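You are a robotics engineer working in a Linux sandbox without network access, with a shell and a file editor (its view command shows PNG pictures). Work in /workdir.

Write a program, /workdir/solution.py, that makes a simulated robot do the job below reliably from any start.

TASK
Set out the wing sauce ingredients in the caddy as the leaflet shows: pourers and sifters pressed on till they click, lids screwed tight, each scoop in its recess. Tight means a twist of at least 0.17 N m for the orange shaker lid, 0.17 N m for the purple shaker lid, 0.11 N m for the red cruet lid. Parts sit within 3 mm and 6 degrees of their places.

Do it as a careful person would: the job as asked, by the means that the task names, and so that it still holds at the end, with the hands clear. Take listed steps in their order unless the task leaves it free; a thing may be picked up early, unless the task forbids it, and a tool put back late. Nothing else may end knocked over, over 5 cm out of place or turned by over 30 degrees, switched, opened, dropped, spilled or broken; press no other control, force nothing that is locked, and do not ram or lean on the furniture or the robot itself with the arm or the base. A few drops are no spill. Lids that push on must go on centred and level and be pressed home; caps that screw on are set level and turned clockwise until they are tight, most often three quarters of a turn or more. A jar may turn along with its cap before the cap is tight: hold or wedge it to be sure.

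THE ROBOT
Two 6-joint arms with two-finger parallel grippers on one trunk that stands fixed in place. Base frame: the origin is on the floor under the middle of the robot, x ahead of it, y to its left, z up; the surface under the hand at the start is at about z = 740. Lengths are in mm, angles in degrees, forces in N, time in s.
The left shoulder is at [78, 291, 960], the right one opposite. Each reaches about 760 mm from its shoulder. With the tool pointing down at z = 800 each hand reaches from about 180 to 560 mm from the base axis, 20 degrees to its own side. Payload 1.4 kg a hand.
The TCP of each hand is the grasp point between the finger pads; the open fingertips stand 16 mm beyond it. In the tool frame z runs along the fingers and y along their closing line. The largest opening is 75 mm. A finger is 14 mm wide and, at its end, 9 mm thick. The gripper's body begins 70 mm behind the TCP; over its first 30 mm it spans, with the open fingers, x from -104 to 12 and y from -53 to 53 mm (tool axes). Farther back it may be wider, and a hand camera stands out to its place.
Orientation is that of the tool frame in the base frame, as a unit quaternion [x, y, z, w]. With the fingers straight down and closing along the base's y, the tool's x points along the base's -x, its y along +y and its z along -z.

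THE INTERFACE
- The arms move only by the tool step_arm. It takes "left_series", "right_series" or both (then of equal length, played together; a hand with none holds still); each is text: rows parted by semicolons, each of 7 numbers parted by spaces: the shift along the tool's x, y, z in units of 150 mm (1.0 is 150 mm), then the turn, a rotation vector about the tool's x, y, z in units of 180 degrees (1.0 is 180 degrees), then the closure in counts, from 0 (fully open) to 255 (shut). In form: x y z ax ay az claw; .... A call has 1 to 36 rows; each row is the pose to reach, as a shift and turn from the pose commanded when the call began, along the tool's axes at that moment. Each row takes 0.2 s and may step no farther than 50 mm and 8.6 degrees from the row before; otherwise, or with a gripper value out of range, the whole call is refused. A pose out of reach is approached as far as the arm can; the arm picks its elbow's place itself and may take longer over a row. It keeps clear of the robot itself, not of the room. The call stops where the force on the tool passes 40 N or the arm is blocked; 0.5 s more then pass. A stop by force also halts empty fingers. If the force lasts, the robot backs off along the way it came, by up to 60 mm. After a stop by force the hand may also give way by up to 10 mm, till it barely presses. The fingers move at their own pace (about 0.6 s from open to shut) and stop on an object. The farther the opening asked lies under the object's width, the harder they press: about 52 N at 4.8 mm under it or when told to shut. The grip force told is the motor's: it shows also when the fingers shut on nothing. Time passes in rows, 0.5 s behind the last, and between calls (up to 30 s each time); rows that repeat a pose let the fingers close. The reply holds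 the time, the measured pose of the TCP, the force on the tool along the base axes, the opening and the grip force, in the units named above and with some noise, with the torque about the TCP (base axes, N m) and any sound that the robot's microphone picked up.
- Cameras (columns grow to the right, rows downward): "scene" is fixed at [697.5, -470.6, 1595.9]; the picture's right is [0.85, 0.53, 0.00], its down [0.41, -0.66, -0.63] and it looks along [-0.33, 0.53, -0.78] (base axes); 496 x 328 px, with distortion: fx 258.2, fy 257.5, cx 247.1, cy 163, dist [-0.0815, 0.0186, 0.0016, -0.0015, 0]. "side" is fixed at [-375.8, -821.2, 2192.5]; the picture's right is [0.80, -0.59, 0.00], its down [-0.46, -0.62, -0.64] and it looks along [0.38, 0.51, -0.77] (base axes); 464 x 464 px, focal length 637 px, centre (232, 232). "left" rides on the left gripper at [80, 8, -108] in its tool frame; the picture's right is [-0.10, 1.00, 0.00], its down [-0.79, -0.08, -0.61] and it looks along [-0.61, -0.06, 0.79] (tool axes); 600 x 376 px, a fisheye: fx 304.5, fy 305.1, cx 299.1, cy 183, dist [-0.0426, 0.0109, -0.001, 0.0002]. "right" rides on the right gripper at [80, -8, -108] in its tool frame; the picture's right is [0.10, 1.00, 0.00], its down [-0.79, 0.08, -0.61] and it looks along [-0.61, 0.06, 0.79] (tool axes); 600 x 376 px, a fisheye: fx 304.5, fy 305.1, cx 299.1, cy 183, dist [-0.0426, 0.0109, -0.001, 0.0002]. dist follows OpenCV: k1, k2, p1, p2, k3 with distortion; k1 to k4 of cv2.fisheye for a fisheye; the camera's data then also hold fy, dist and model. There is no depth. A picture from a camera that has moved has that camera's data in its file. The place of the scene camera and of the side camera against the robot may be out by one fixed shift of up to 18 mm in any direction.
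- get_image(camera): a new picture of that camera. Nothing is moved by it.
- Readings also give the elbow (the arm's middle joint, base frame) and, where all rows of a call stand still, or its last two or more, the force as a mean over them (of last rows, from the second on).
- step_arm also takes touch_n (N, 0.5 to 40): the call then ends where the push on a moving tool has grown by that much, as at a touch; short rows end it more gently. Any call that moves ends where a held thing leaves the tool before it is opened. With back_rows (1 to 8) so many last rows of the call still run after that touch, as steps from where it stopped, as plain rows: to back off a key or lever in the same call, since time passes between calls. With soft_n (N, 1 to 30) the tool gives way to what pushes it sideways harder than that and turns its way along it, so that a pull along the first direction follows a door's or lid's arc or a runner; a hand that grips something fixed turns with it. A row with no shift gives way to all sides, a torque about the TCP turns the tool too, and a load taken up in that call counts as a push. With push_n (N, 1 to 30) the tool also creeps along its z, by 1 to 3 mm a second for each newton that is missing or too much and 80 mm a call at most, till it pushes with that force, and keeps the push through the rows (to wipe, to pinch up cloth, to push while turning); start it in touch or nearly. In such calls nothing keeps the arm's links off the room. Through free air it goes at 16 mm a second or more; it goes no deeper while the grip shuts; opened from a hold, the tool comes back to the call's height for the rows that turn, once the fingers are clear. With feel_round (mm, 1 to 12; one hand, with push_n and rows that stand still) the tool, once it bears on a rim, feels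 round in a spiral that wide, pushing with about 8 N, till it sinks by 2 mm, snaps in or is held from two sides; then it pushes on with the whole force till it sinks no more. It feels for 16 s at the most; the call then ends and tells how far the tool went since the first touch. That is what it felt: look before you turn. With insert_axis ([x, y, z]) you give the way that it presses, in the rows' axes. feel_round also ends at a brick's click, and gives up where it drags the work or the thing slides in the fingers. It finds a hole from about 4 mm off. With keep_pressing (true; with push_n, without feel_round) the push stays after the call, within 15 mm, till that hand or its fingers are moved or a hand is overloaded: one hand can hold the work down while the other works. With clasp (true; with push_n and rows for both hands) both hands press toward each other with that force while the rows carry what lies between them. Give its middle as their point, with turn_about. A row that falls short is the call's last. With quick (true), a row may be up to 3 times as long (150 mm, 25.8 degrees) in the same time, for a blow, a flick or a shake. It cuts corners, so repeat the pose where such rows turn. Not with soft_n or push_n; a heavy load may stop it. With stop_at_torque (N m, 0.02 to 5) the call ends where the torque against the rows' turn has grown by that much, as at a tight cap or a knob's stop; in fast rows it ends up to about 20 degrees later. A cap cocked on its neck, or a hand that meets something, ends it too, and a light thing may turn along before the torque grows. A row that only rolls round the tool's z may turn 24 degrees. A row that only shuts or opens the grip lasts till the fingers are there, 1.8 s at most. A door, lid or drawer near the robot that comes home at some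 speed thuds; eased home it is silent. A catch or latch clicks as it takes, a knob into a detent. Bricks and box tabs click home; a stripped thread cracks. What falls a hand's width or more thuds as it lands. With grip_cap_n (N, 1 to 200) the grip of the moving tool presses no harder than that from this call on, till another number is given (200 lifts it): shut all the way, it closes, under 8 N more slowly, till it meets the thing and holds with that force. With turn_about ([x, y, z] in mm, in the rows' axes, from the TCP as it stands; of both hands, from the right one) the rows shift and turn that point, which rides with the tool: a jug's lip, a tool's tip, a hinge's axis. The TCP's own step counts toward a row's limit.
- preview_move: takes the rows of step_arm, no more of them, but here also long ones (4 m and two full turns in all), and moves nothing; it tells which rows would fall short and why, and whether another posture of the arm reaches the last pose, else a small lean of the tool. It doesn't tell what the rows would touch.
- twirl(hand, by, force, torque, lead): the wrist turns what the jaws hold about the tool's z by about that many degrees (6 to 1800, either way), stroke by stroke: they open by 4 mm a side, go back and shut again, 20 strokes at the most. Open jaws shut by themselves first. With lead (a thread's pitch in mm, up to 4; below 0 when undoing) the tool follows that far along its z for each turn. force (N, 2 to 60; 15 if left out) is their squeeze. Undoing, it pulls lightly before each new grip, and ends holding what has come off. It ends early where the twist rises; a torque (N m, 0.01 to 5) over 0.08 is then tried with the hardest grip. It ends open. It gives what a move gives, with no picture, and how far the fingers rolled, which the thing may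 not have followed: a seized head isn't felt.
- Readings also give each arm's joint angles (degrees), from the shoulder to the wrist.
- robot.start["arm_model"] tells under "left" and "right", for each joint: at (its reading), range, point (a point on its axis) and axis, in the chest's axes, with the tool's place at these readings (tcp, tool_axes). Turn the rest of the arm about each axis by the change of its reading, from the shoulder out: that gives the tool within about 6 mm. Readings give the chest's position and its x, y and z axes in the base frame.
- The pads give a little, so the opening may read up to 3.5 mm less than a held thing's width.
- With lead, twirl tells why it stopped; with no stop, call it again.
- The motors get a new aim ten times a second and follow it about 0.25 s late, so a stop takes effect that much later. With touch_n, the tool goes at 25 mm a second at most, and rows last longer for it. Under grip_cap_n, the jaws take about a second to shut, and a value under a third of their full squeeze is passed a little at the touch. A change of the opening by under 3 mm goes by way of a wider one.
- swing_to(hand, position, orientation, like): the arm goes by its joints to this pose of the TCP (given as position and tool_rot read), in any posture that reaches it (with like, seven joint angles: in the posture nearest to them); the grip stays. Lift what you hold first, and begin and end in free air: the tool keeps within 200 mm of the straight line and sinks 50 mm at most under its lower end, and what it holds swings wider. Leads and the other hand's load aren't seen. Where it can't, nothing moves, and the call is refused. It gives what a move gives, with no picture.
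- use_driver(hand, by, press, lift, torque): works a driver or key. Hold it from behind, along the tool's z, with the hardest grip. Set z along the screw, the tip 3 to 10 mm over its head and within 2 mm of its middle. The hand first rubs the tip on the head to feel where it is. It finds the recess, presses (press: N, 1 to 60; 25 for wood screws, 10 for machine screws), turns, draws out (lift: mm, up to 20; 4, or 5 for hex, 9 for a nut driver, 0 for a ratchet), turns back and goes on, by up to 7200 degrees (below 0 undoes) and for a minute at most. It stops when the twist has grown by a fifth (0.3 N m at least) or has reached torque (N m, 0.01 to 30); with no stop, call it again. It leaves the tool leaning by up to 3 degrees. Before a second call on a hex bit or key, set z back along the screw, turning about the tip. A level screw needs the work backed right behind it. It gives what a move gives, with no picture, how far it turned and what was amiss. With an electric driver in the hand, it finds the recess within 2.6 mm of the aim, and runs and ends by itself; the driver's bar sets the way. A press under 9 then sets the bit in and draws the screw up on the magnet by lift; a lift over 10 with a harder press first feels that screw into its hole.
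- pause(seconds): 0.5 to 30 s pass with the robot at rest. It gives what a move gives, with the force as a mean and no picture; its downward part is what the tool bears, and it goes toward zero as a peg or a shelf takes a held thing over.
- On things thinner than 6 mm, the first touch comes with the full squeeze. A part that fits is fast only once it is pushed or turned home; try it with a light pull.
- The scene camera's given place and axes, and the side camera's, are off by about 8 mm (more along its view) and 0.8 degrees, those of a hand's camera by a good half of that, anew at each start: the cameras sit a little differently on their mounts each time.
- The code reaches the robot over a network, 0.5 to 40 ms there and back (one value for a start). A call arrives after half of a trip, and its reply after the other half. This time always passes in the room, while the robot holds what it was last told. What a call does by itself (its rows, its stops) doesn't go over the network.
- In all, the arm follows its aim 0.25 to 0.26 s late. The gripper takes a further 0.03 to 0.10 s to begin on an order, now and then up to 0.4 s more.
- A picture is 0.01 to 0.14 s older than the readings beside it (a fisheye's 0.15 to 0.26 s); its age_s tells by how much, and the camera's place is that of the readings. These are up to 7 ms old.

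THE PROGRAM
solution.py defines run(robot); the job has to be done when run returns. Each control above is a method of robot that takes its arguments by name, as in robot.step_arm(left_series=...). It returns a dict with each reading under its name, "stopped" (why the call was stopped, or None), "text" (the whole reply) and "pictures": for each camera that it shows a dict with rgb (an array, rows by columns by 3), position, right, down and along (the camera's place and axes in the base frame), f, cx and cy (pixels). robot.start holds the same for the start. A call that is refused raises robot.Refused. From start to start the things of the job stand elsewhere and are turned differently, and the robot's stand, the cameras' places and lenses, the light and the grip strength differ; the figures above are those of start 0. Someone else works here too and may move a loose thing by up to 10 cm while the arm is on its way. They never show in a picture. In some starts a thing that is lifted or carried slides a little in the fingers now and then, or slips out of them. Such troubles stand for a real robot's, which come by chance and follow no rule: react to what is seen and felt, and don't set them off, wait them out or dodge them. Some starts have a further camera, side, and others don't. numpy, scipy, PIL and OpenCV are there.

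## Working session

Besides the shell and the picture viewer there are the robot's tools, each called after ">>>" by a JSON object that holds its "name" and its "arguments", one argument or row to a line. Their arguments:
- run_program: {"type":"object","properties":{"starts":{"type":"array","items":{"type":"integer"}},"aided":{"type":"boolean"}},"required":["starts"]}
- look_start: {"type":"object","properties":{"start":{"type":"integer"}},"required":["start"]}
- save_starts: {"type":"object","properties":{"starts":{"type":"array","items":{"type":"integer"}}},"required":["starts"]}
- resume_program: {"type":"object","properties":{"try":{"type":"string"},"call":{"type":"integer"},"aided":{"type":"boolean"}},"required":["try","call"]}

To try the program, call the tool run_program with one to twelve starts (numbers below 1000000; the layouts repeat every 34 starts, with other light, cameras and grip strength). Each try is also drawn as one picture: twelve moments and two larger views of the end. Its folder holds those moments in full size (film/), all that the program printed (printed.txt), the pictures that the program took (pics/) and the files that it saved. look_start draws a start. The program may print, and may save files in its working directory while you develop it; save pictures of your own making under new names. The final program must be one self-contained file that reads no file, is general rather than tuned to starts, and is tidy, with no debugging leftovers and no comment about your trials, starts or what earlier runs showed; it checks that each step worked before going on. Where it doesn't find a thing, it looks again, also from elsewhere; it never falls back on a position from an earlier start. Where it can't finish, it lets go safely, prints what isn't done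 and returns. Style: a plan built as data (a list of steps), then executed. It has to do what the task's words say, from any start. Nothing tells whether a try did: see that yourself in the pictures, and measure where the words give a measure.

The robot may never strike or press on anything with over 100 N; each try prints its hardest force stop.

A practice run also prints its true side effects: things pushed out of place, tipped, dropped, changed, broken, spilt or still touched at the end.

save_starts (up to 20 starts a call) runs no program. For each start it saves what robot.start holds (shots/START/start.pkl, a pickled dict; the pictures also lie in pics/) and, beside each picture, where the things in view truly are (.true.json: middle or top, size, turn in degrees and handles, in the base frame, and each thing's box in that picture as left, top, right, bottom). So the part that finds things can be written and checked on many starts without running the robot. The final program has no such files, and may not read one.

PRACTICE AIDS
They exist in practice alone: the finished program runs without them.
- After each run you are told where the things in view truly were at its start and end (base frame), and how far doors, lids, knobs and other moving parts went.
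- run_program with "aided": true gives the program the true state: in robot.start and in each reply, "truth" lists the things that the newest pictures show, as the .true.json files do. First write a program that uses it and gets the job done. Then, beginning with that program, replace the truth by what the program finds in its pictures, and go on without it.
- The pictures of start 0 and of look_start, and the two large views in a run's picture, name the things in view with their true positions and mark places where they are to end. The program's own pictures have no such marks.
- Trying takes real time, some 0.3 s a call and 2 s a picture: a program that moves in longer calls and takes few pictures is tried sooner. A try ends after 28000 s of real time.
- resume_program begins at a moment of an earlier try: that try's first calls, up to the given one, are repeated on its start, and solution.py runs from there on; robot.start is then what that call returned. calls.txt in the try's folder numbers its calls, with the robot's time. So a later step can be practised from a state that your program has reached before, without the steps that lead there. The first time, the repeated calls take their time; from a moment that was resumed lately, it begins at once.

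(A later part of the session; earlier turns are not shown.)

```bash
cd /workdir && cat src/09_handling.py src/10_plan.py
```

```text
# ---------------------------------------------------------------------------- handling

TAPS = {"bottle": 42, "pourer": 32, "sifter": 32, "lid": 32, "scoop": 14}
GOLDEN_ANGLE = 137.5


def review(crew, name):
    """Finds a thing again from close by, and what stands round it; gives its track."""
    room, shot, before = crew.room, crew.look(), crew.room.frames()[name]
    lean = 2.5 if room.may_lean(KINDS[name], before) else 0.3
    track = Track(name, before, (3.5, 2.5, lean, 3))
    doubt, hidden = (8, 4, 4 if name in room.seated else lean, 8), crew.cover(shot, name)
    if not track.see(shot, pose(), hidden, doubt) and track.shown > GLIMPSE:
        room.lose(name, before[:3, 3])
        raise Setback("it is not where it was")
    if track.fallen:
        body = track.kind.body
        turned = Track(name, track.frame @ pose(ry(180), (0, 0, body.low + body.high)), (3.5, 2.5, 2.5, 3))
        if turned.see(shot, pose(), hidden, doubt) and turned.support > track.support + 0.05:
            room.put(name, turned.frame)
            raise Setback("it lies the other way round")
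    elif track.kind.family == "scoop" and (other := scoop_at(room, name, track.frame, shot, hidden)) != name:
        room.lose(name, before[:3, 3])
        room.put(other, track.frame)
        raise Setback("another scoop lies there")
    offset = shift(*(track.frame - before)[:3, 3] * [0.5, 0.5, 1])
    for other, frame in list(room.loose.items()):
        if other != name and norm((frame - before)[:3, 3]) < 170:
            neighbour = Track(other, frame, (3.5, 1, 0.3, 2))
            if crew.see(shot, neighbour, offset) and neighbour.shown > 0.5:
                room.put(other, offset @ neighbour.frame)
    for index, tray in enumerate(room.trays):
        if TRAY_RIM.distance(apply(inverse(tray), before[:3, 3])) < 120:
            sigma = np.array([3.5, 3.5, 1, 0.2, 0.2, 0.7])
            fit = locate(shot, tray_edges, inverse(shot.camera) @ offset @ tray, sigma, room.cover(shot))
            if fit.support > 0.7 and fit.seen > 0.1:
                room.trays[index] = on_table(shot.camera @ fit.frame)
    if name in room.loose:
        room.put(name, track.frame)
    elif name not in room.fast:
        room.seated[name] = inverse(room.caddy) @ track.frame
    return track


def scoop_at(room, name, frame, shot, hidden):
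    """The scoop at this frame: the one named, unless the bowl of another loose one fits clearly better."""
    fits = {other: locate(shot, KINDS[other].bowl_outline, inverse(shot.camera) @ frame,
                          np.array([2.5, 2.5, 1.5, 0.01, 0.01, 0.01]), hidden)
            for other in [name, *room.loose] if KINDS[other].family == "scoop"}
    if min(fit.seen for fit in fits.values()) < 0.5:
        return name
    return max(fits, key=lambda other: fits[other].support + 0.2 * (other == name))


def close_on(crew, track, tool_at, rise, width):
    """Lowers the open hand from over a thing, looks once more and grips it; tool_at gives the pose for its frame."""
    arm = crew.arm
    arm.settle(lifted(tool_at(track.frame), min(rise, 60) - 14), 1.6, tries=3)
    arm.slide(raised(tool_at(track.frame), 5), 60)
    if not crew.see(arm.look(), track, pose(), (3, 2, 1, 3)) and track.shown > 0.3:
        crew.room.lose(track.kind.name, track.frame[:3, 3])
        raise Setback("it is no longer under the hand")
    tool = tool_at(track.frame)
    arm.settle(raised(tool, 4), 1.2, tries=3)
    for deeper in (0, 0.5, 2, 3.5):
        if arm.tool[2, 3] > tool[2, 3] + max(deeper, 1.2):
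            arm.bear(raised(tool, -deeper), 0)
    if arm.tool[2, 3] > tool[2, 3] + 3.5:
        raise Setback("a finger stands on something")
    if not arm.grasp(width):
        crew.room.lose(track.kind.name, track.frame[:3, 3])
        raise Setback("the grip missed")


def take(crew, name, hand, leaving):
    """Lifts a thing by a hold that suits the place it goes to, where its holds cost this much."""
    room, holds, arm, chosen = crew.room, holds_on(crew.room, name), crew.use(hand), None
    for _ in range(3):
        frame = room.frames()[name]
        costs = holds.leg(taking_costs(room, name, [hand])[0], leaving)
        if not np.isfinite(costs.min()):
            raise Setback("no hold is free")
        if chosen is not None and costs[chosen] < costs.min() + 0.5:
            break
        chosen = costs.argmin()
        hold = holds[chosen]
        arm.aim_fingers(hold.opening)
        crew.go(lifted(frame @ hold.tool, min(hold.rise, 60)))
        track = review(crew, name)

    def tool_at(seen):
        level = seen if name in room.seated and lean_of(seen) > 5 else room.stand(track.kind, seen)
        return shift(*apply(seen, hold.point) - apply(level, hold.point) - hold.dip * UP) @ level @ hold.tool
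    close_on(crew, track, tool_at, hold.rise, hold.width)
    held = Held(track, arm, hold, name in room.loose)
    may_turn = track.kind.period == 90 and not track.fallen
    crew.see(arm.look(), held, arm.tool, (2, 2, 2, 8 if may_turn else 4), (0, -14, 14, -28, 28) if may_turn else (0,))
    crew.held, arm.weight = held, held.kind.weight
    if held.was_loose:
        room.vacated.append(held.origin[:3, 3])
    room.forget(name)
    arm.slide(crew.hovering(partial(lifted, arm.tool)), 70)
    crew.check_hold()


class Placing:
    """Sets the held thing on a seat (caddy's frame), into which it sinks by entry from the rim."""

    def __init__(self, crew, seat, entry=0.0, host="", yaws=None):
        self.crew, self.arm, self.held, self.room = crew, crew.arm, crew.held, crew.room
        self.entry, self.host, self.drift = entry, host, np.zeros(3)
        seats = seat @ pose(rz(yaws or np.arange(0, 360, self.held.kind.period or 5)))
        self.seat = seats[self.costs(seats).argmin()]

    def costs(self, seats):
        tools, stack = self.room.caddy @ seats @ inverse(self.held.frame), self.room.stack(self.room.caddy @ seats[0])
        return strain(self.room, self.arm.hand, tools, self.held.opening, stack, slack=3.0)

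    @property
    def possible(self):
        return np.isfinite(self.costs(self.seat[None])[0])

    def tool(self, height):
        return lifted(self.room.caddy @ self.seat, height) @ inverse(self.held.frame)

    @property
    def height(self):
        """How high the held thing is over its seat."""
        return (self.arm.tool @ self.held.frame - self.room.caddy @ self.seat)[2, 3]

    def look(self, host):
        self.crew.check_hold()
        shot = self.crew.look()
        self.crew.see(shot, self.held, self.arm.tool, self.held.sliding())
        if host and self.crew.see(shot, host, self.room.caddy):
            self.seat = shift(*(host.frame[:2, 3] - self.seat[:2, 3]), 0) @ self.seat

    def approach(self):
        host = self.host and Track(self.host, self.room.seated[self.host], (0.8, 0.1, 0.1, 1))
        if self.possible:
            self.crew.go(self.crew.hovering(lambda height: self.tool(self.entry + height)))
            self.look(host)
        if not self.possible:
            raise Setback("the hold does not suit the place")
        self.arm.slide(self.tool(self.entry + 10), 60)
        self.look(host)

    def descend(self):
        """Goes down till the thing bears on something; gives its height over the seat."""
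        aim = self.height
        for count in range(80):
            if count > 1 and (self.height - aim > 3.6 or aim < -14):
                break
            aim = max(aim - 5, self.height - 6)
            self.arm.bear(self.tool(aim), 0)
            self.crew.check_hold()
        return self.height

    def tap(self, rim):
        """Lifts the thing off the rim and lowers it again where it is now meant to go."""
        arm, foot = self.arm, self.held.frame[:3, 3]
        down = shift(*-self.drift) @ np.array([self.tool(rim + 4), self.tool(rim - 5)])
        arm.drive(arm.joints_at(np.array([raised(arm.tool, rim + 4 - self.height), *down])), 14, rest=2)
        miss = (apply(arm.tool, foot) - apply(self.tool(self.height), foot)) * [1, 1, 0]
        self.drift = np.clip(self.drift + 0.5 * miss, -4, 4)

    def sink(self):
        """Down to the seat. Where the thing stops on the rim, it is rubbed round, and tapped down along a spiral."""
        arm, held, seen = self.arm, self.held, self.held.frame
        swing, arm.heard = 7 * (held.kind.period == 90), ""
        arm.settle(self.tool(self.entry + 4), 0.7, held.frame[:3, 3], 4)
        if self.descend() > self.entry + 12:
            raise Setback("something is in the way")
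        rim = np.clip(self.height, self.entry - 2, self.entry + 2)
        for count in range(TAPS[held.kind.family]):
            if self.height < min(0.6 * self.entry, 6) or "snap" in arm.heard:
                return
            foot = apply(arm.tool, held.frame[:3, 3])
            if self.height < rim - 3 and count % 10 < 4:
                arm.stir(self.tool(self.height - 4), foot, 2.5, swing / 2, 2.5)
            elif self.height < self.entry - 4 and held.kind.family == "lid":
                return  # Its thread may have taken, and lifting it would lift the bottle.
            elif count % 10 == 0:
                arm.stir(self.tool(self.height - 2), foot, 4.5, swing, 1.0)
            else:
                aside = rz(GOLDEN_ANGLE * count) @ [0.9 * np.sqrt(count), 0, 0]
                held.frame = seen @ inverse(pose(rz(swing * np.sin(1.7 * count) ** 5), aside))
                self.tap(rim)
            self.crew.check_hold()
            if self.height < rim - 1.5 or arm.push < 1:
                self.descend()
        held.frame = seen
        raise Setback("it does not go in")

    def press(self):
        """Pushes harder and harder till the thing clicks; tells whether it did."""
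        height, strength = self.height, self.arm.strength()
        for push in np.minimum([4, 7, 9, 11, 13, 15, 17, 20], strength):
            if "snap" in self.arm.heard or not self.arm.bear(self.tool(min(height, 1) - 1), push):
                break
        self.arm.bear(self.tool(min(height, 0)), 0)
        return "snap" in self.arm.heard

    def let_go(self):
        """Opens the hand; gives where the thing is in the caddy's frame."""
        arm, held = self.arm, self.held
        arm.weight = 0.0
        with suppress(Setback):
            arm.bear(self.tool(self.height - 0.5), 0)
        frame = inverse(self.room.caddy) @ arm.tool @ held.frame
        arm.grip(held.opening)
        self.crew.held = None
        return frame

    def withdraw(self):
        self.arm.slide(lifted(self.arm.tool, self.held.rise), 70)


def set_down(crew, spot):
    """Sets the held thing down on a flat spot."""
    placing = Placing(crew, inverse(crew.room.caddy) @ spot)
    placing.approach()
    if placing.descend() > 9:
        raise Setback("something is in the way")
    crew.room.put(placing.held.kind.name, crew.room.caddy @ placing.let_go())
    placing.withdraw()


def put_away(crew):
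    """Sets down whatever is held: where it came from or on any free spot; failing that, where it is."""
    held = crew.held
    if held is None:
        return
    spots = free_spots(crew.room, held.kind.name, crew.rng)
    spots.sort(key=lambda spot: norm((spot - crew.arm.tool)[:2, 3]))
    spots.insert(0 if held.was_loose and not held.fallen else len(spots), held.origin)
    for spot in [spot for spot in spots if Placing(crew, inverse(crew.room.caddy) @ spot).possible][:6]:
        try:
            return set_down(crew, spot)
        except MISHAPS:
            recover(crew)
        if crew.held is None:
            return
    here = crew.arm.tool @ held.frame
    placing = Placing(crew, inverse(crew.room.caddy) @ raised(here, TABLE_Z - here[2, 3]), yaws=[0])
    with suppress(Setback):
        placing.descend()
    crew.room.lose(held.kind.name, apply(crew.room.caddy, placing.let_go()[:3, 3]))
    crew.back_off()


def move_on(crew, name, leaving, later=None):
    """Takes a thing up, or one leg nearer to where its holds cost this much; tells whether it is still held."""
    cost, hand, spot = choose_way(crew.room, name, leaving, crew.rng, later)
    if not np.isfinite(cost):
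        raise Impasse("no hand can bring it there")
    costs = leaving if spot is None else hold_costs(crew.room, name, spot)
    take(crew, name, hand, costs[list(SIDE).index(hand)])
    if spot is not None:
        set_down(crew, spot)
    return spot is None


def bring(crew, step):
    """Fetches the step's thing and lowers it to its seat; gives the placing, with the thing still held."""
    room, seat = crew.room, step.seat(crew.room.seated)
    if step.name in room.loose and not np.isfinite(taking_costs(room, step.name).min()):
        room.lose(step.name, room.loose[step.name][:3, 3])
    if step.name not in room.frames():
        crew.search(step.name, seat)
    for _ in range(5):
        if move_on(crew, step.name, hold_costs(room, step.name, room.caddy @ seat, step.exacting)):
            placing = Placing(crew, seat, step.entry, step.host)
            placing.approach()
            placing.sink()
            return placing
    raise Setback("it does not get to its seat")


def check_seat(crew, shot, name, seat):
    """How far a thing's feet are off its seat, and where it is; infinite if it is gone, NaN if it does not show."""
    track = Track(name, seat, (1, 0.5, 0.3, 2))
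    if not crew.see(shot, track, crew.room.caddy, (3, 4, 3, 3)):
        return np.inf if track.shown > 0.6 and track.support < 0.4 else np.nan, seat
    feet = np.array([[block.x, block.y, 0] for block in track.kind.solids if block.low == 0])
    return norm(apply(track.frame, feet) - apply(seat, feet)).max(), track.frame


def leave(crew, step, placing, tolerance=3.5):
    """Lets go of a thing on its seat and looks at it; tells whether it sits right."""
    room, frame, seat = crew.room, placing.let_go(), placing.seat
    room.seated[step.name] = seat
    placing.withdraw()
    expected = pose(rz(yaw_of(frame)), seat[:3, 3]) if KINDS[step.name].period == 90 else seat
    miss, frame = check_seat(crew, crew.look(), step.name, expected)
    if miss == np.inf:
        room.lose(step.name, apply(room.caddy, seat[:3, 3]))
        raise Setback("it is not on its seat")
    if miss > tolerance and step.name not in room.fast:
        room.seated[step.name] = raised(frame, max(seat[2, 3] - frame[2, 3], 0))
        return False
    room.seated[step.name] = pose(rz(yaw_of(frame)), [*(frame if miss < 3.5 else seat)[:2, 3], seat[2, 3]])
    return True


def set_in(crew, step):
    """A bottle into its well, or a scoop into its recess."""
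    if not leave(crew, step, bring(crew, step), 8 if KINDS[step.name].family == "bottle" else 3.5):
        raise Setback("it does not sit right")


def press_on(crew, step):
    """A pourer or a sifter onto its bottle, till it clicks."""
    if step.name not in crew.room.fast:
        placing = bring(crew, step)
        if placing.press():
            crew.room.fast.add(step.name)
        leave(crew, step, placing)
    if step.name not in crew.room.fast:
        raise Setback("it does not click")


def screw_on(crew, step):
    """A lid onto its bottle, and tight."""
    if step.name not in crew.room.seated:
        leave(crew, step, bring(crew, step))
    tighten(crew, step)


def tighten(crew, step):
    """Turns a lid stroke by stroke about its upright till the twist is well over the one asked for."""
    room, grip = crew.room, KINDS[step.name].grips[0]
    opening, hand, tilt, first, last = choose_strokes(room, step.name)
    arm, rise = crew.use(hand), KINDS[step.name].top - grip.point[2] + 25
    arm.aim_fingers(opening)
    crew.go(raised(grip_pose(apply(room.frames()[step.name], grip.point), first, tilt), rise))
    track = review(crew, step.name)
    close_on(crew, track, lambda frame: grip_pose(apply(frame, grip.point), first, tilt), rise, grip.width)
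    axis, turned = apply(track.frame, grip.point), 0.0
    room.fast.add(step.name)

    def tool(heading):
        return grip_pose(axis - UP * min(turned / 120, 4), heading, tilt)
    while True:
        heading, twists = first, [0.0]
        while heading > last and np.mean(twists[-2:]) < 2.2 * step.twist and twists[-1] < 3 * step.twist:
            stride = min(12 if max(twists[-2:]) < 0.085 else 3, heading - last)
            heading, turned = heading - stride, turned + stride
            if not arm.bear(tool(heading), 2, 60):
                raise Setback(arm.stop)
            twists.append(arm.moment[2])
        heading = heading_of(arm.tool)
        arm.bear(tool(heading), 0)
        if twists[-1] > 2.2 * step.twist:
            break
        if turned > 1100:
            room.fast.discard(step.name)
            room.lose(step.name, axis)
            raise Setback("it does not get tight")
        arm.grip(opening)
        arm.move(tool(np.linspace(heading, heading + wrap(first - heading), 25)[1:]), 150)
        arm.settle(tool(first), 1.3, tries=3)
        if not arm.grasp(grip.width):
            raise Setback("the grip missed")
    arm.bear(tool(heading_of(arm.tool) + 4.5), 0)
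    arm.grip(opening)
    arm.slide(raised(arm.tool, rise), 70)


def recover(crew):
    """After a setback: sees whether the hand still holds its thing, and takes it clear."""
    arm = crew.arm
    try:
        crew.check_hold()
    except Setback:
        crew.room.lose(crew.held.kind.name, apply(arm.tool, crew.held.frame[:3, 3]))
        crew.held, crew.goal, arm.weight = None, None, 0.0
    if crew.held is None and arm.closure == 255:
        arm.grip(arm.opening + 11)
    if arm.moved:
        crew.back_off()
# ---------------------------------------------------------------------------- the plan


@dataclass(frozen=True)
class Step:
    """Seats a thing at a place in its host's frame (the caddy's, without a host).

    Stages keep the leaflet's order; within one, the order is free. entry is the way from the rim
    down to the seat, twist the least that a lid has to be tightened with, in N m.
    """
    stage: int
    action: object
    name: str
    place: tuple
    entry: float
    host: str = ""
    twist: float = 0.0

    @property
    def exacting(self):
        """Whether the thing has to be held quite true to go onto its seat."""
        return KINDS[self.name].family != "bottle"

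    def seat(self, seated):
        return (seated[self.host] if self.host else pose()) @ shift(*self.place)


PLAN = [
    Step(1, set_in, "soy cruet", (COLUMNS[0], WELL_Y, 10), 23.8),
    Step(1, set_in, "vinegar cruet", (COLUMNS[1], WELL_Y, 10), 23.8),
    Step(1, set_in, "ginger shaker", (COLUMNS[2], WELL_Y, 10), 23.8),
    Step(1, set_in, "garlic shaker", (COLUMNS[3], WELL_Y, 10), 23.8),
    Step(1, set_in, "maple cruet", (COLUMNS[4], WELL_Y, 10), 23.8),
    Step(2, press_on, "blue pourer", (0, 0, 111.5), 10.5, "soy cruet"),
    Step(2, press_on, "beige pourer", (0, 0, 115.5), 10.5, "vinegar cruet"),
    Step(3, press_on, "yellow sifter", (0, 0, 81.3), 6.7, "ginger shaker"),
    Step(3, press_on, "white sifter", (0, 0, 87.3), 6.7, "garlic shaker"),
    Step(4, screw_on, "red cruet lid", (0, 0, 116.4), 11.6, "maple cruet", 0.11),
    Step(4, screw_on, "purple shaker lid", (0, 0, -3.3), 12.4, "white sifter", 0.17),
    Step(4, screw_on, "orange shaker lid", (0, 0, -3.3), 12.4, "yellow sifter", 0.17),
    Step(5, set_in, "half tablespoon scoop", (COLUMNS[1], BOWL_Y, 13), 5),
    Step(5, set_in, "half teaspoon scoop", (COLUMNS[2], BOWL_Y, 13), 5),
    Step(5, set_in, "teaspoon scoop", (COLUMNS[3], BOWL_Y, 13), 5),
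    Step(5, set_in, "tablespoon scoop", (COLUMNS[4], BOWL_Y, 13), 5),
]


def seats_of(steps):
    """Where these steps' things end, in the caddy's frame."""
    seats = {}
    for step in PLAN:
        seats[step.name] = step.seat(seats)
    return {step.name: seats[step.name] for step in steps}


def effort(room, step):
    """What it takes to grip a step's thing where it is, and to hold it at its seat; HOPELESS at the most."""
    here, seat = room.frames().get(step.name), room.caddy @ seats_of(PLAN)[step.name]
    return np.minimum([HOPELESS if here is None else hold_costs(room, step.name, here).min(),
                       hold_costs(room, step.name, seat, step.exacting).min()], HOPELESS)


def most_urgent(room, steps):
    """A step whose thing has gone astray, or the one that would suffer most by waiting for the others."""
    def regret(step):
        later = room.imagine(seats_of([other for other in steps if other is not step]))
        return (effort(later, step) - effort(room, step)).sum()
    steps = [step for step in steps if step.name not in room.frames()] or steps
    return max(steps, key=regret) if len(steps) > 1 else steps[0]


def at_its_turn(room, step):
    """The room as it will be when a step's stage begins."""
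    return room.imagine(seats_of([other for other in PLAN if other.stage < step.stage]))


def arrange(room):
    """The plan for this room: only where the bottles would bar a recess do the scoops behind them go first."""
    efforts = {step: (effort(room, step)[1], effort(at_its_turn(room, step), step)[1])
               for step in PLAN if KINDS[step.name].family == "scoop"}
    if not any(now < later == HOPELESS for now, later in efforts.values()):
        return list(PLAN)
    early = [step for step, (now, later) in efforts.items() if later > now + DETOUR]
    return [replace(step, stage=0) for step in early] + [step for step in PLAN if step not in early]


def bring_forward(crew, step):
    """Moves a thing to where it can wait, if the things of earlier stages would shut it in."""
    room, later = crew.room, at_its_turn(crew.room, step)
    if step.name in room.loose and effort(later, step)[0] > effort(room, step)[0] + DETOUR:
        move_on(crew, step.name, hold_costs(later, step.name, room.caddy @ seats_of(PLAN)[step.name], True), later)


def persist(crew, subject, action, tries=4):
    """Tries an action till it works, keeping away from the poses that failed; tells whether it did."""
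    crew.room.barred = crew.failures.setdefault(subject, [])
    for _ in range(tries):
        try:
            crew.goal = None
            if crew.caddy_lost:
                crew.refind_caddy()
            action()
            return True
        except MISHAPS as setback:
            print(f"{subject}: {setback}")
            recover(crew)
            if crew.goal is not None:
                crew.room.barred.append(crew.goal)
            put_away(crew)
            if isinstance(setback, Impasse):
                break
    return False


def look_over(crew, left):
    """Looks at the scoops, which nothing holds in place; those that are off their seats come back onto the list."""
    room = crew.room
    hand = min(SIDE, key=lambda hand: norm(shoulder(hand) - room.caddy[:3, 3]))
    shots = crew.scan(hand, apply(room.caddy, [[block.x, block.y, DECK_Z] for block in RECESSES]), [], 3)
    shots = [shot for shot in shots if crew.see_caddy(shot, crew.cover(shot))]
    for step in PLAN:
        if KINDS[step.name].family == "scoop" and step.name not in [other.name for other in left]:
            seat = step.seat(room.seated)
            misses = np.array([check_seat(crew, shot, step.name, seat)[0] for shot in shots])
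            if (misses > 5).any() and not (misses <= 5).any():
                print(f"{step.name}: it has not stayed in its recess")
                room.lose(step.name, apply(room.caddy, seat[:3, 3]))
                left.append(step)


def work(crew, left, stage):
    """One round through a stage; takes the steps that are done off the list."""
    undone = [step.name for step in left]
    steps = [step for step in left if step.stage == stage and step.host not in undone]
    while steps:
        step = most_urgent(crew.room, steps)
        steps.remove(step)
        if persist(crew, step.name, partial(step.action, crew, step)):
            left.remove(step)
        if not steps and all(other.stage <= stage for other in left):
            persist(crew, "scoops", partial(look_over, crew, left))


def carry_out(crew, left):
    """Each stage gets three rounds before the next begins; what is left then gets two more."""
    if not crew.surveyed:
        if not persist(crew, "survey", crew.survey, 3):
            return
        left[:] = arrange(crew.room)
    for step in left:
        if step.stage > 1 and not crew.room.seated:
            persist(crew, step.name, partial(bring_forward, crew, step), 3)
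    stages = list(range(PLAN[-1].stage + 1))
    for stage in sorted(3 * stages) + sorted(2 * stages):
        work(crew, left, stage)


def run(robot):
    crew, left = Crew(robot), list(PLAN)
    try:
        carry_out(crew, left)
    except MISHAPS as trouble:
        print(f"Stopping: {trouble}")
    with suppress(*MISHAPS):
        put_away(crew)
        for hand in SIDE:
            persist(crew, f"{hand} hand", partial(crew.park, hand))
    print("Not done: " + ", ".join(step.name for step in left) if left else "The caddy is set out.")
```

```bash
cd /workdir && cat src/06_room.py
```

```text
# ---------------------------------------------------------------------------- the room

TABLE_LOW, TABLE_HIGH = np.array([150.0, -540.0]), np.array([810.0, 780.0])
TALLEST = 135.0
SMALL = "pourer", "sifter", "lid"
LEVELS = TABLE_Z + np.array([3.0, DECK_Z, RIM_Z])


def table_points(pitch):
    xs, ys = (np.arange(low, high, pitch) for low, high in zip(TABLE_LOW + pitch / 2, TABLE_HIGH))
    return np.stack(np.meshgrid(xs, ys, TABLE_Z), -1).reshape(-1, 3)


class Room:
    """Where things are. What stands in the caddy is kept in the caddy's frame and moves with it.

    fast names the things that are pressed or screwed on. missed lists the (name, place) pairs where a thing
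    was expected in vain, barred the (hand, tool pose) pairs that have led to a setback in the step at hand.
    """

    def __init__(self, calibration):
        self.calibration = calibration
        self.loose, self.seated, self.fast = {}, {}, set()
        self.trays, self.leaflet, self.vacated, self.missed, self.barred = [], None, [], [], []

    @property
    def caddy(self):
        return self.calibration.caddy

    def frames(self, skip=()):
        known = {**self.loose, **{name: self.caddy @ frame for name, frame in self.seated.items()}}
        return {name: frame for name, frame in known.items() if name not in skip}

    def forget(self, name):
        self.loose.pop(name, None)
        self.seated.pop(name, None)

    def lose(self, name, place):
        if name not in self.fast:
            self.forget(name)
            self.missed.append((name, place))

    def missed_at(self, name):
        return np.reshape([place for other, place in self.missed if other == name], (-1, 3))

    def has_fallen(self, name):
        return name in self.loose and is_fallen(self.loose[name])

    def stack(self, frame):
        """The seated things on one upright with this frame."""
        return [name for name, seat in self.seated.items() if norm((self.caddy @ seat - frame)[:2, 3]) < 15]

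    def imagine(self, seats):
        """The room as it will be with these things (name: frame in the caddy) seated too."""
        later = copy(self)
        later.loose = {name: frame for name, frame in self.loose.items() if name not in seats}
        later.seated = {**seats, **self.seated}
        return later

    def floors(self):
        return ([(pose(), Block(3000, 3000, 0, 0, TABLE_Z)), (self.caddy, CADDY_BLOCKS[0])]
                + [(tray, TRAY_FLOOR) for tray in self.trays])

    def level(self, places):
        """The height of the surface under each place."""
        under = np.concatenate([places[..., :2], np.full(places.shape[:-1] + (1,), TABLE_Z)], -1)
        return np.max([np.where(block.distance(apply(inverse(frame), under)) < 0.01, frame[2, 3] + block.high, 0)
                       for frame, block in self.floors() + [(self.caddy, CADDY_BLOCKS[1])]], 0)

    def in_well(self, places):
        local = apply(inverse(self.caddy), places)
        return np.any([replace(well, low=5, high=RIM_Z + 6).distance(local) < 0 for well in WELLS], 0)

    def may_lean(self, kind, frame):
        """Only a fallen thing may be aslant, or a scoop or a bottle that reaches over a rim, a step or a hole."""
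        if is_fallen(frame) or kind.family in SMALL:
            return is_fallen(frame)
        balls, holes = block_balls(kind.solids, frame), [(self.caddy, block) for block in RECESSES + WELLS]
        return np.ptp(self.level(balls[:, :3])) > 0 or least_gap(balls, self.rims() + holes) < 1

    def stand(self, kind, frame):
        """A measured pose, set on the surface under it; but a bottle may be caught on a rim or in a well."""
        leans = self.may_lean(kind, frame)
        if kind.family == "bottle" and not is_fallen(frame):
            if self.in_well(frame[:3, 3]) or (leans and lean_of(frame) > 4):
                return frame
            leans = False
        yaw, pitch = np.degrees(np.arctan2([frame[1, 0], frame[2, 1]], [frame[0, 0], frame[2, 2]]))
        height = self.level(apply(frame, 0.3 * kind.top * UP)) + (kind.righting.width / 2 if is_fallen(frame) else 0)
        return pose(rz(yaw) @ rx(pitch * leans), [*frame[:2, 3], height])

    def put(self, name, frame):
        self.forget(name)
        self.loose[name] = self.stand(KINDS[name], frame)

    def card(self):
        """The leaflet; while it is not found, all the room that it may take."""
        foot, width = (shift(560, 0, TABLE_Z), 3000) if self.leaflet is None else (self.leaflet, CARD_WIDTH + 8)
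        return foot @ pose(ry(CARD_LEAN)), Block(200, width, 0, -100, CARD_HEIGHT + 5, x=98)

    def things(self, skip=()):
        return [(frame, block) for name, frame in self.frames(skip).items() for block in KINDS[name].solids]

    def rims(self):
        return [(tray, TRAY_RIM) for tray in self.trays]

    def walls(self, skip=()):
        """All that stands up from the floors."""
        return self.rims() + [self.card(), (self.caddy, CADDY_BLOCKS[1])] + self.things(skip)

    def obstacles(self, skip=()):
        return self.floors() + self.walls(skip)

    def overhead(self):
        """Obstacles for an arm that can't be sure where things stand."""
        return self.walls() + [(pose(), Block(3000, 3000, 0, 0, TABLE_Z + TALLEST))]

    def may_hold(self, kind, places):
        """Whether a loose thing may be at these places: on a surface that high, and in no other thing."""
        taken = [(frame, replace(block, low=-50)) for frame, block in self.things() if not is_fallen(frame)]
        taken += [(self.caddy, block) for block in RECESSES + WELLS if kind.family in SMALL]
        taken += [] if self.leaflet is None else [self.card()]
        return np.all([(np.abs(self.level(places) - places[..., 2]) < 6) | self.in_well(places)]
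                      + [block.distance(apply(inverse(frame), places)) > 2 for frame, block in taken], 0)

    def is_taken(self, kind, frame):
        """Whether a thing at this frame would be where another one is known to be."""
        points = np.vstack([apply(frame, 5 * UP), block_balls(kind.solids, frame)[:, :3]])
        inside = np.any([block.distance(apply(inverse(at), points)) < 4 for at, block in self.things()], 0)
        return inside.any() and (inside[0] or inside.mean() > 0.3)

    def cover(self, shot, skip=(), more=()):
        """Tells which points (camera's frame) lie behind something."""
        blocks = self.things(skip) + list(more) + [(pose(), PLATE)]

        def hidden(points):
            points, covered = apply(shot.camera, points), np.zeros(len(points), bool)
            for frame, block in blocks:
                back = inverse(frame)
                covered |= block.crosses(apply(back, shot.camera[:3, 3]), apply(back, points), 1.0)
            return covered
        return hidden


# ---------------------------------------------------------------------------- finding things

FOUND, LIKELY, SURE = 0.42, 0.54, 0.64


def bamboo_colour(shots, caddy):
    """The deck's colour in one camera's pictures, where it has no glare."""
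    deck = apply(caddy, [[x, y, DECK_Z] for x in range(-70, 150, 15) for y in (-70, -55, -40)])
    colours = np.vstack([sample(shot.rgb, shot.pixels(deck))[shot.quality(deck) > 0] for shot in shots])
    order = np.argsort(colours[:, 2] / colours[:, 0])
    return colours[order[len(order) // 10:len(order) // 2]].mean(0)


def likeness(kind, colours, bamboo):
    """How like the thing's colour these are, from 0 to 1; glare may pale it."""
    best, ratios = 0, np.maximum((colours + 8) / (bamboo + 8), 0.01)
    for glare in (0.0, 0.15, 0.4):
        miss = np.log(ratios / (np.exp(kind.colour) + glare * np.array([1, 1.3, 2])))
        light = miss.mean(-1)
        hue = norm(miss - light[..., None])
        best = np.maximum(best, (1 - 0.6 * glare) / (1 + hue ** 2 / 0.12 + light ** 2 / 0.7))
    return best


def distinct(hints, apart, count):
    """The best supported among (score, frame) hints from several pictures; what lies is told apart by direction too."""
    chosen, scores = [], np.array([score for score, _ in hints])
    places = np.reshape([np.r_[frame[:2, 3], 30 * frame[:2, 2]] for _, frame in hints], (-1, 4))
    backing = [np.sort(scores[norm(places - place) < apart])[-4:].sum() for place in places]
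    for index in np.argsort(-scores - 0.3 * np.array(backing)):
        if (norm(places[chosen] - places[index]) > apart).all() and len(chosen) < count:
            chosen.append(index)
    return [hints[index][1] for index in chosen]


def examine(model, points, frame, sigma, shots, judge=lambda shot, frame: 1.0):
    """How well the pictures that show a place best bear out a model there, and the pose they give it."""
    views = sorted(((shot.quality(apply(frame, points)).mean(), k) for k, shot in enumerate(shots)), reverse=True)
    results = []
    for quality, index in views[:4]:
        shot = shots[index]
        if len(results) == 2 and max(results[0][0], results[1][0]) < 0.3:
            break
        if quality > max(0.15, 0.4 * views[0][0]):
            fit = locate(shot, model, inverse(shot.camera) @ frame, sigma)
            found = shot.camera @ fit.frame
            results.append((fit.support * min(1, 2 * fit.seen) * judge(shot, found), quality, found))
    if not results:
        return 0.0, frame
    merits, qualities, frames = (np.array(column) for column in zip(*results))
    weights = qualities * (merits + 0.01) ** 3
    return (0.6 * merits.max() + 0.4 * merits @ qualities / (qualities.sum() + 0.1),
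            frame @ from_twist(weights @ twist(inverse(frame) @ frames) / weights.sum()))


def find_furniture(room, shots):
    """Finds the two trays and the leaflet."""
    grid = Grid(TABLE_LOW - 60, TABLE_HIGH + 60, 4.0)
    cells = np.dstack([grid.xy, np.full(grid.shape, TABLE_Z)])
    off_caddy = CADDY_BLOCKS[0].distance(apply(inverse(room.caddy), cells)) > 20
    beyond = off_caddy & (cells[..., 0] > room.caddy[0, 3] + 100)

    def finds(model, height, yaws, area, leeway):
        edges, found, sigma = model(1000 * UP), [], np.array([7, leeway, 3, 0.4, 0.4, 2])
        hints = [hint for shot in shots
                 for hint in sweep(shot, edges[edges.places[:, 2] == height], grid, TABLE_Z, yaws, 1.2, 3, area)]
        results = [examine(model, edges.places[edges.places[:, 2] < 100], frame, sigma, shots)
                   for frame in distinct(hints, 30, 8)]
        for merit, frame in sorted(results, key=lambda result: -result[0]):
            if merit > 0.55 and all(norm(frame[:2, 3] - other[:2, 3]) > 200 for other in found):
                found.append(on_table(frame))
        return found
    room.trays = finds(tray_edges, TRAY_RIM.high, np.arange(0, 180, 4), off_caddy, 7)[:2]
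    room.leaflet = next(iter(finds(leaflet_edges, 0, np.arange(-20, 21, 2), beyond, 25)), room.leaflet)


def hints_of(kind, shot, room, level, fallen, count):
    """Places at one level in one picture with the thing's colour and its rims."""
    points, body = table_points(30), kind.body
    points[:, 2] = level
    shown = points[(shot.quality(points) > 0.3) & room.may_hold(kind, points), :2]
    if not len(shown):
        return []
    grid = Grid(shown.min(0) - 40, shown.max(0) + 40, 1.6)
    height = kind.righting.width / 2 if fallen else body.high
    colours = cv2.GaussianBlur(grid.view(shot, level + height)[0], (0, 0), body.width / 14)[::2, ::2]
    cells = np.dstack([grid.xy[::2, ::2], np.full(colours.shape[:2], level)])
    quality = shot.quality(cells.reshape(-1, 3) + [0, 0, kind.top / 2]).reshape(cells.shape[:2])
    favour = likeness(kind, colours, shot.bamboo) * room.may_hold(kind, cells) * np.minimum(quality / 0.4, 1)
    favour = cv2.resize(favour, grid.shape[::-1])
    if fallen:
        hints = sweep(shot, kind.lying_outline(), grid, level, np.arange(0, 360, 10), 1.0, count, favour)
        return [(score, frame @ kind.lying) for score, frame in hints]
    yaws = np.arange(0, 90, 15) if kind.period == 90 else [0]
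    return sweep(shot, kind.rims(len(yaws) == 1), grid, level, yaws, 0.6, count, favour)


def merit_at(kind, frame, shots, room):
    """How well the pictures bear out a thing at about this frame, in edges and colour; and the pose they give it."""
    body, fallen = kind.body, is_fallen(frame)
    points = np.vstack([block.outline(6)[0] for block, _, _, _ in kind.drawn])
    patch = disc(0.65 * body.width, 0, (body.low + body.high) / 2 if fallen else body.high).outline(16)[0]

    def judge(shot, found):
        colour = np.median(sample(shot.rgb, shot.pixels(apply(found, patch))), 0)
        return np.sqrt(likeness(kind, colour, shot.bamboo))
    sigma = [5, 5, 3, 3.0 if kind.family == "scoop" else 0.4, 0.4, 4 if kind.period else 0.01]
    found = examine(kind.edges, points, frame, np.array([6, 3, 7, 3, 6, 0.01] if fallen else sigma), shots, judge)
    if kind.family == "bottle" and not fallen and found[0] < SURE and room.may_lean(kind, frame):
        spread = np.diag([4, 4, 6, 6, 6, sigma[5]])
        spread[:2, 3:5] = np.radians(6) * body.high * np.array([[0, -1], [1, 0]])
        for part in (1, 0.3):
            merit, frame = examine(kind.edges, points, frame, part * spread @ spread.T, shots, judge)
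        found = (merit, frame) if merit > found[0] + 0.05 else found
    return found


def weigh_up(kind, hint, shots, room):
    """The merit of a hint, and the pose that the pictures give the thing there."""
    frame = room.stand(kind, hint)
    frames = [frame]
    if kind.period and not is_fallen(frame):
        extent = 110 * kind.period / 360 + 20
        grid = Grid(frame[:2, 3] - extent, frame[:2, 3] + extent, 1.6)
        near = np.exp(-norm(grid.xy - frame[:2, 3]) ** 2 / 200)
        best = sorted(shots, key=lambda shot: -shot.quality(apply(frame, kind.body.outline(6)[0])).mean())[:3]
        turns = [hint for shot in best for hint in
                 sweep(shot, kind.rims(False), grid, frame[2, 3], np.arange(0, kind.period, 5), 1.0, 1, near)]
        frames = [frame] if kind.period == 90 or not turns else []
        for _, turned in sorted(turns, key=lambda hint: -hint[0]):
            if len(frames) < 2 and all(abs(wrap(yaw_of(turned) - yaw_of(other), kind.period)) > 10 for other in frames):
                frames.append(turned)
    return max((merit_at(kind, frame, shots, room) for frame in frames), key=lambda found: found[0])


def leads_on(kind, shots, room, levels, fallen=False, thorough=True):
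    """Yields (merit, frame) where the pictures seem to show a thing and no other one is known to be."""
    hints = [hint for shot in shots for level in levels
             for hint in hints_of(kind, shot, room, level, fallen, 5 if thorough else 3)]
    for hint in distinct(hints, 14, 2 * len(shots) + 8 if thorough else 6):
        merit, frame = weigh_up(kind, hint, shots, room)
        frame = room.stand(kind, frame)
        if merit > FOUND and not room.is_taken(kind, frame):
            yield merit, frame
            if merit > SURE - 0.08 * (kind.family == "bottle") and kind.family != "scoop":
                return


def find_things(room, names, shots, thorough):
    """Enters these things where the pictures show them, no two at one place; gives those that remain in doubt."""
    leads, places = [], []
    for name in names:
        room.forget(name)
    for row, name in enumerate(names):
        for merit, frame in leads_on(KINDS[name], shots, room, LEVELS[:1], thorough=thorough):
            column = next((k for k, place in enumerate(places) if norm(place - frame[:3, 3]) < 22), len(places))
            places[column:column + 1] = [frame[:3, 3]]
            leads.append((merit, row, column, frame))
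    merits, frames = np.zeros((len(names), len(places))), {}
    for merit, row, column, frame in sorted(leads, key=lambda lead: lead[0]):
        merits[row, column], frames[row, column] = merit, frame
    chosen = list(zip(*linear_sum_assignment(np.maximum(merits - FOUND / 2, 0), maximize=True)))
    for row, column in set(chosen) & set(frames):
        room.put(names[row], frames[row, column])
    sure = [names[row] for row, column in chosen if merits[row, column] > LIKELY]
    return [name for name in names if name not in sure]


def fresh_leads(room, name, shots):
    """Leads on a lost thing, standing or fallen; each earlier miss at a place counts against it."""
    kind = KINDS[name]
    leads = list(leads_on(kind, shots, room, LEVELS))
    if kind.righting and max([merit for merit, _ in leads] + [0]) < SURE:
        leads += leads_on(kind, shots, room, LEVELS, fallen=True)
    return [(merit - 0.08 * (norm((room.missed_at(name) - frame[:3, 3])[:, :2]) < 15).sum(), frame)
            for merit, frame in leads]


def find_on_seat(room, name, seat, shots):
    """Enters a thing that was lost by its seat (caddy's frame), if the pictures show it there; tells whether."""
    misses = norm((room.missed_at(name) - apply(room.caddy, seat[:3, 3]))[:, :2]) < 30
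    if misses[-1:].any() and misses.sum() < 3:
        merit, frame = merit_at(KINDS[name], room.caddy @ seat, shots, room)
        if merit > FOUND:
            room.seated[name] = inverse(room.caddy) @ frame
    return name in room.seated
```

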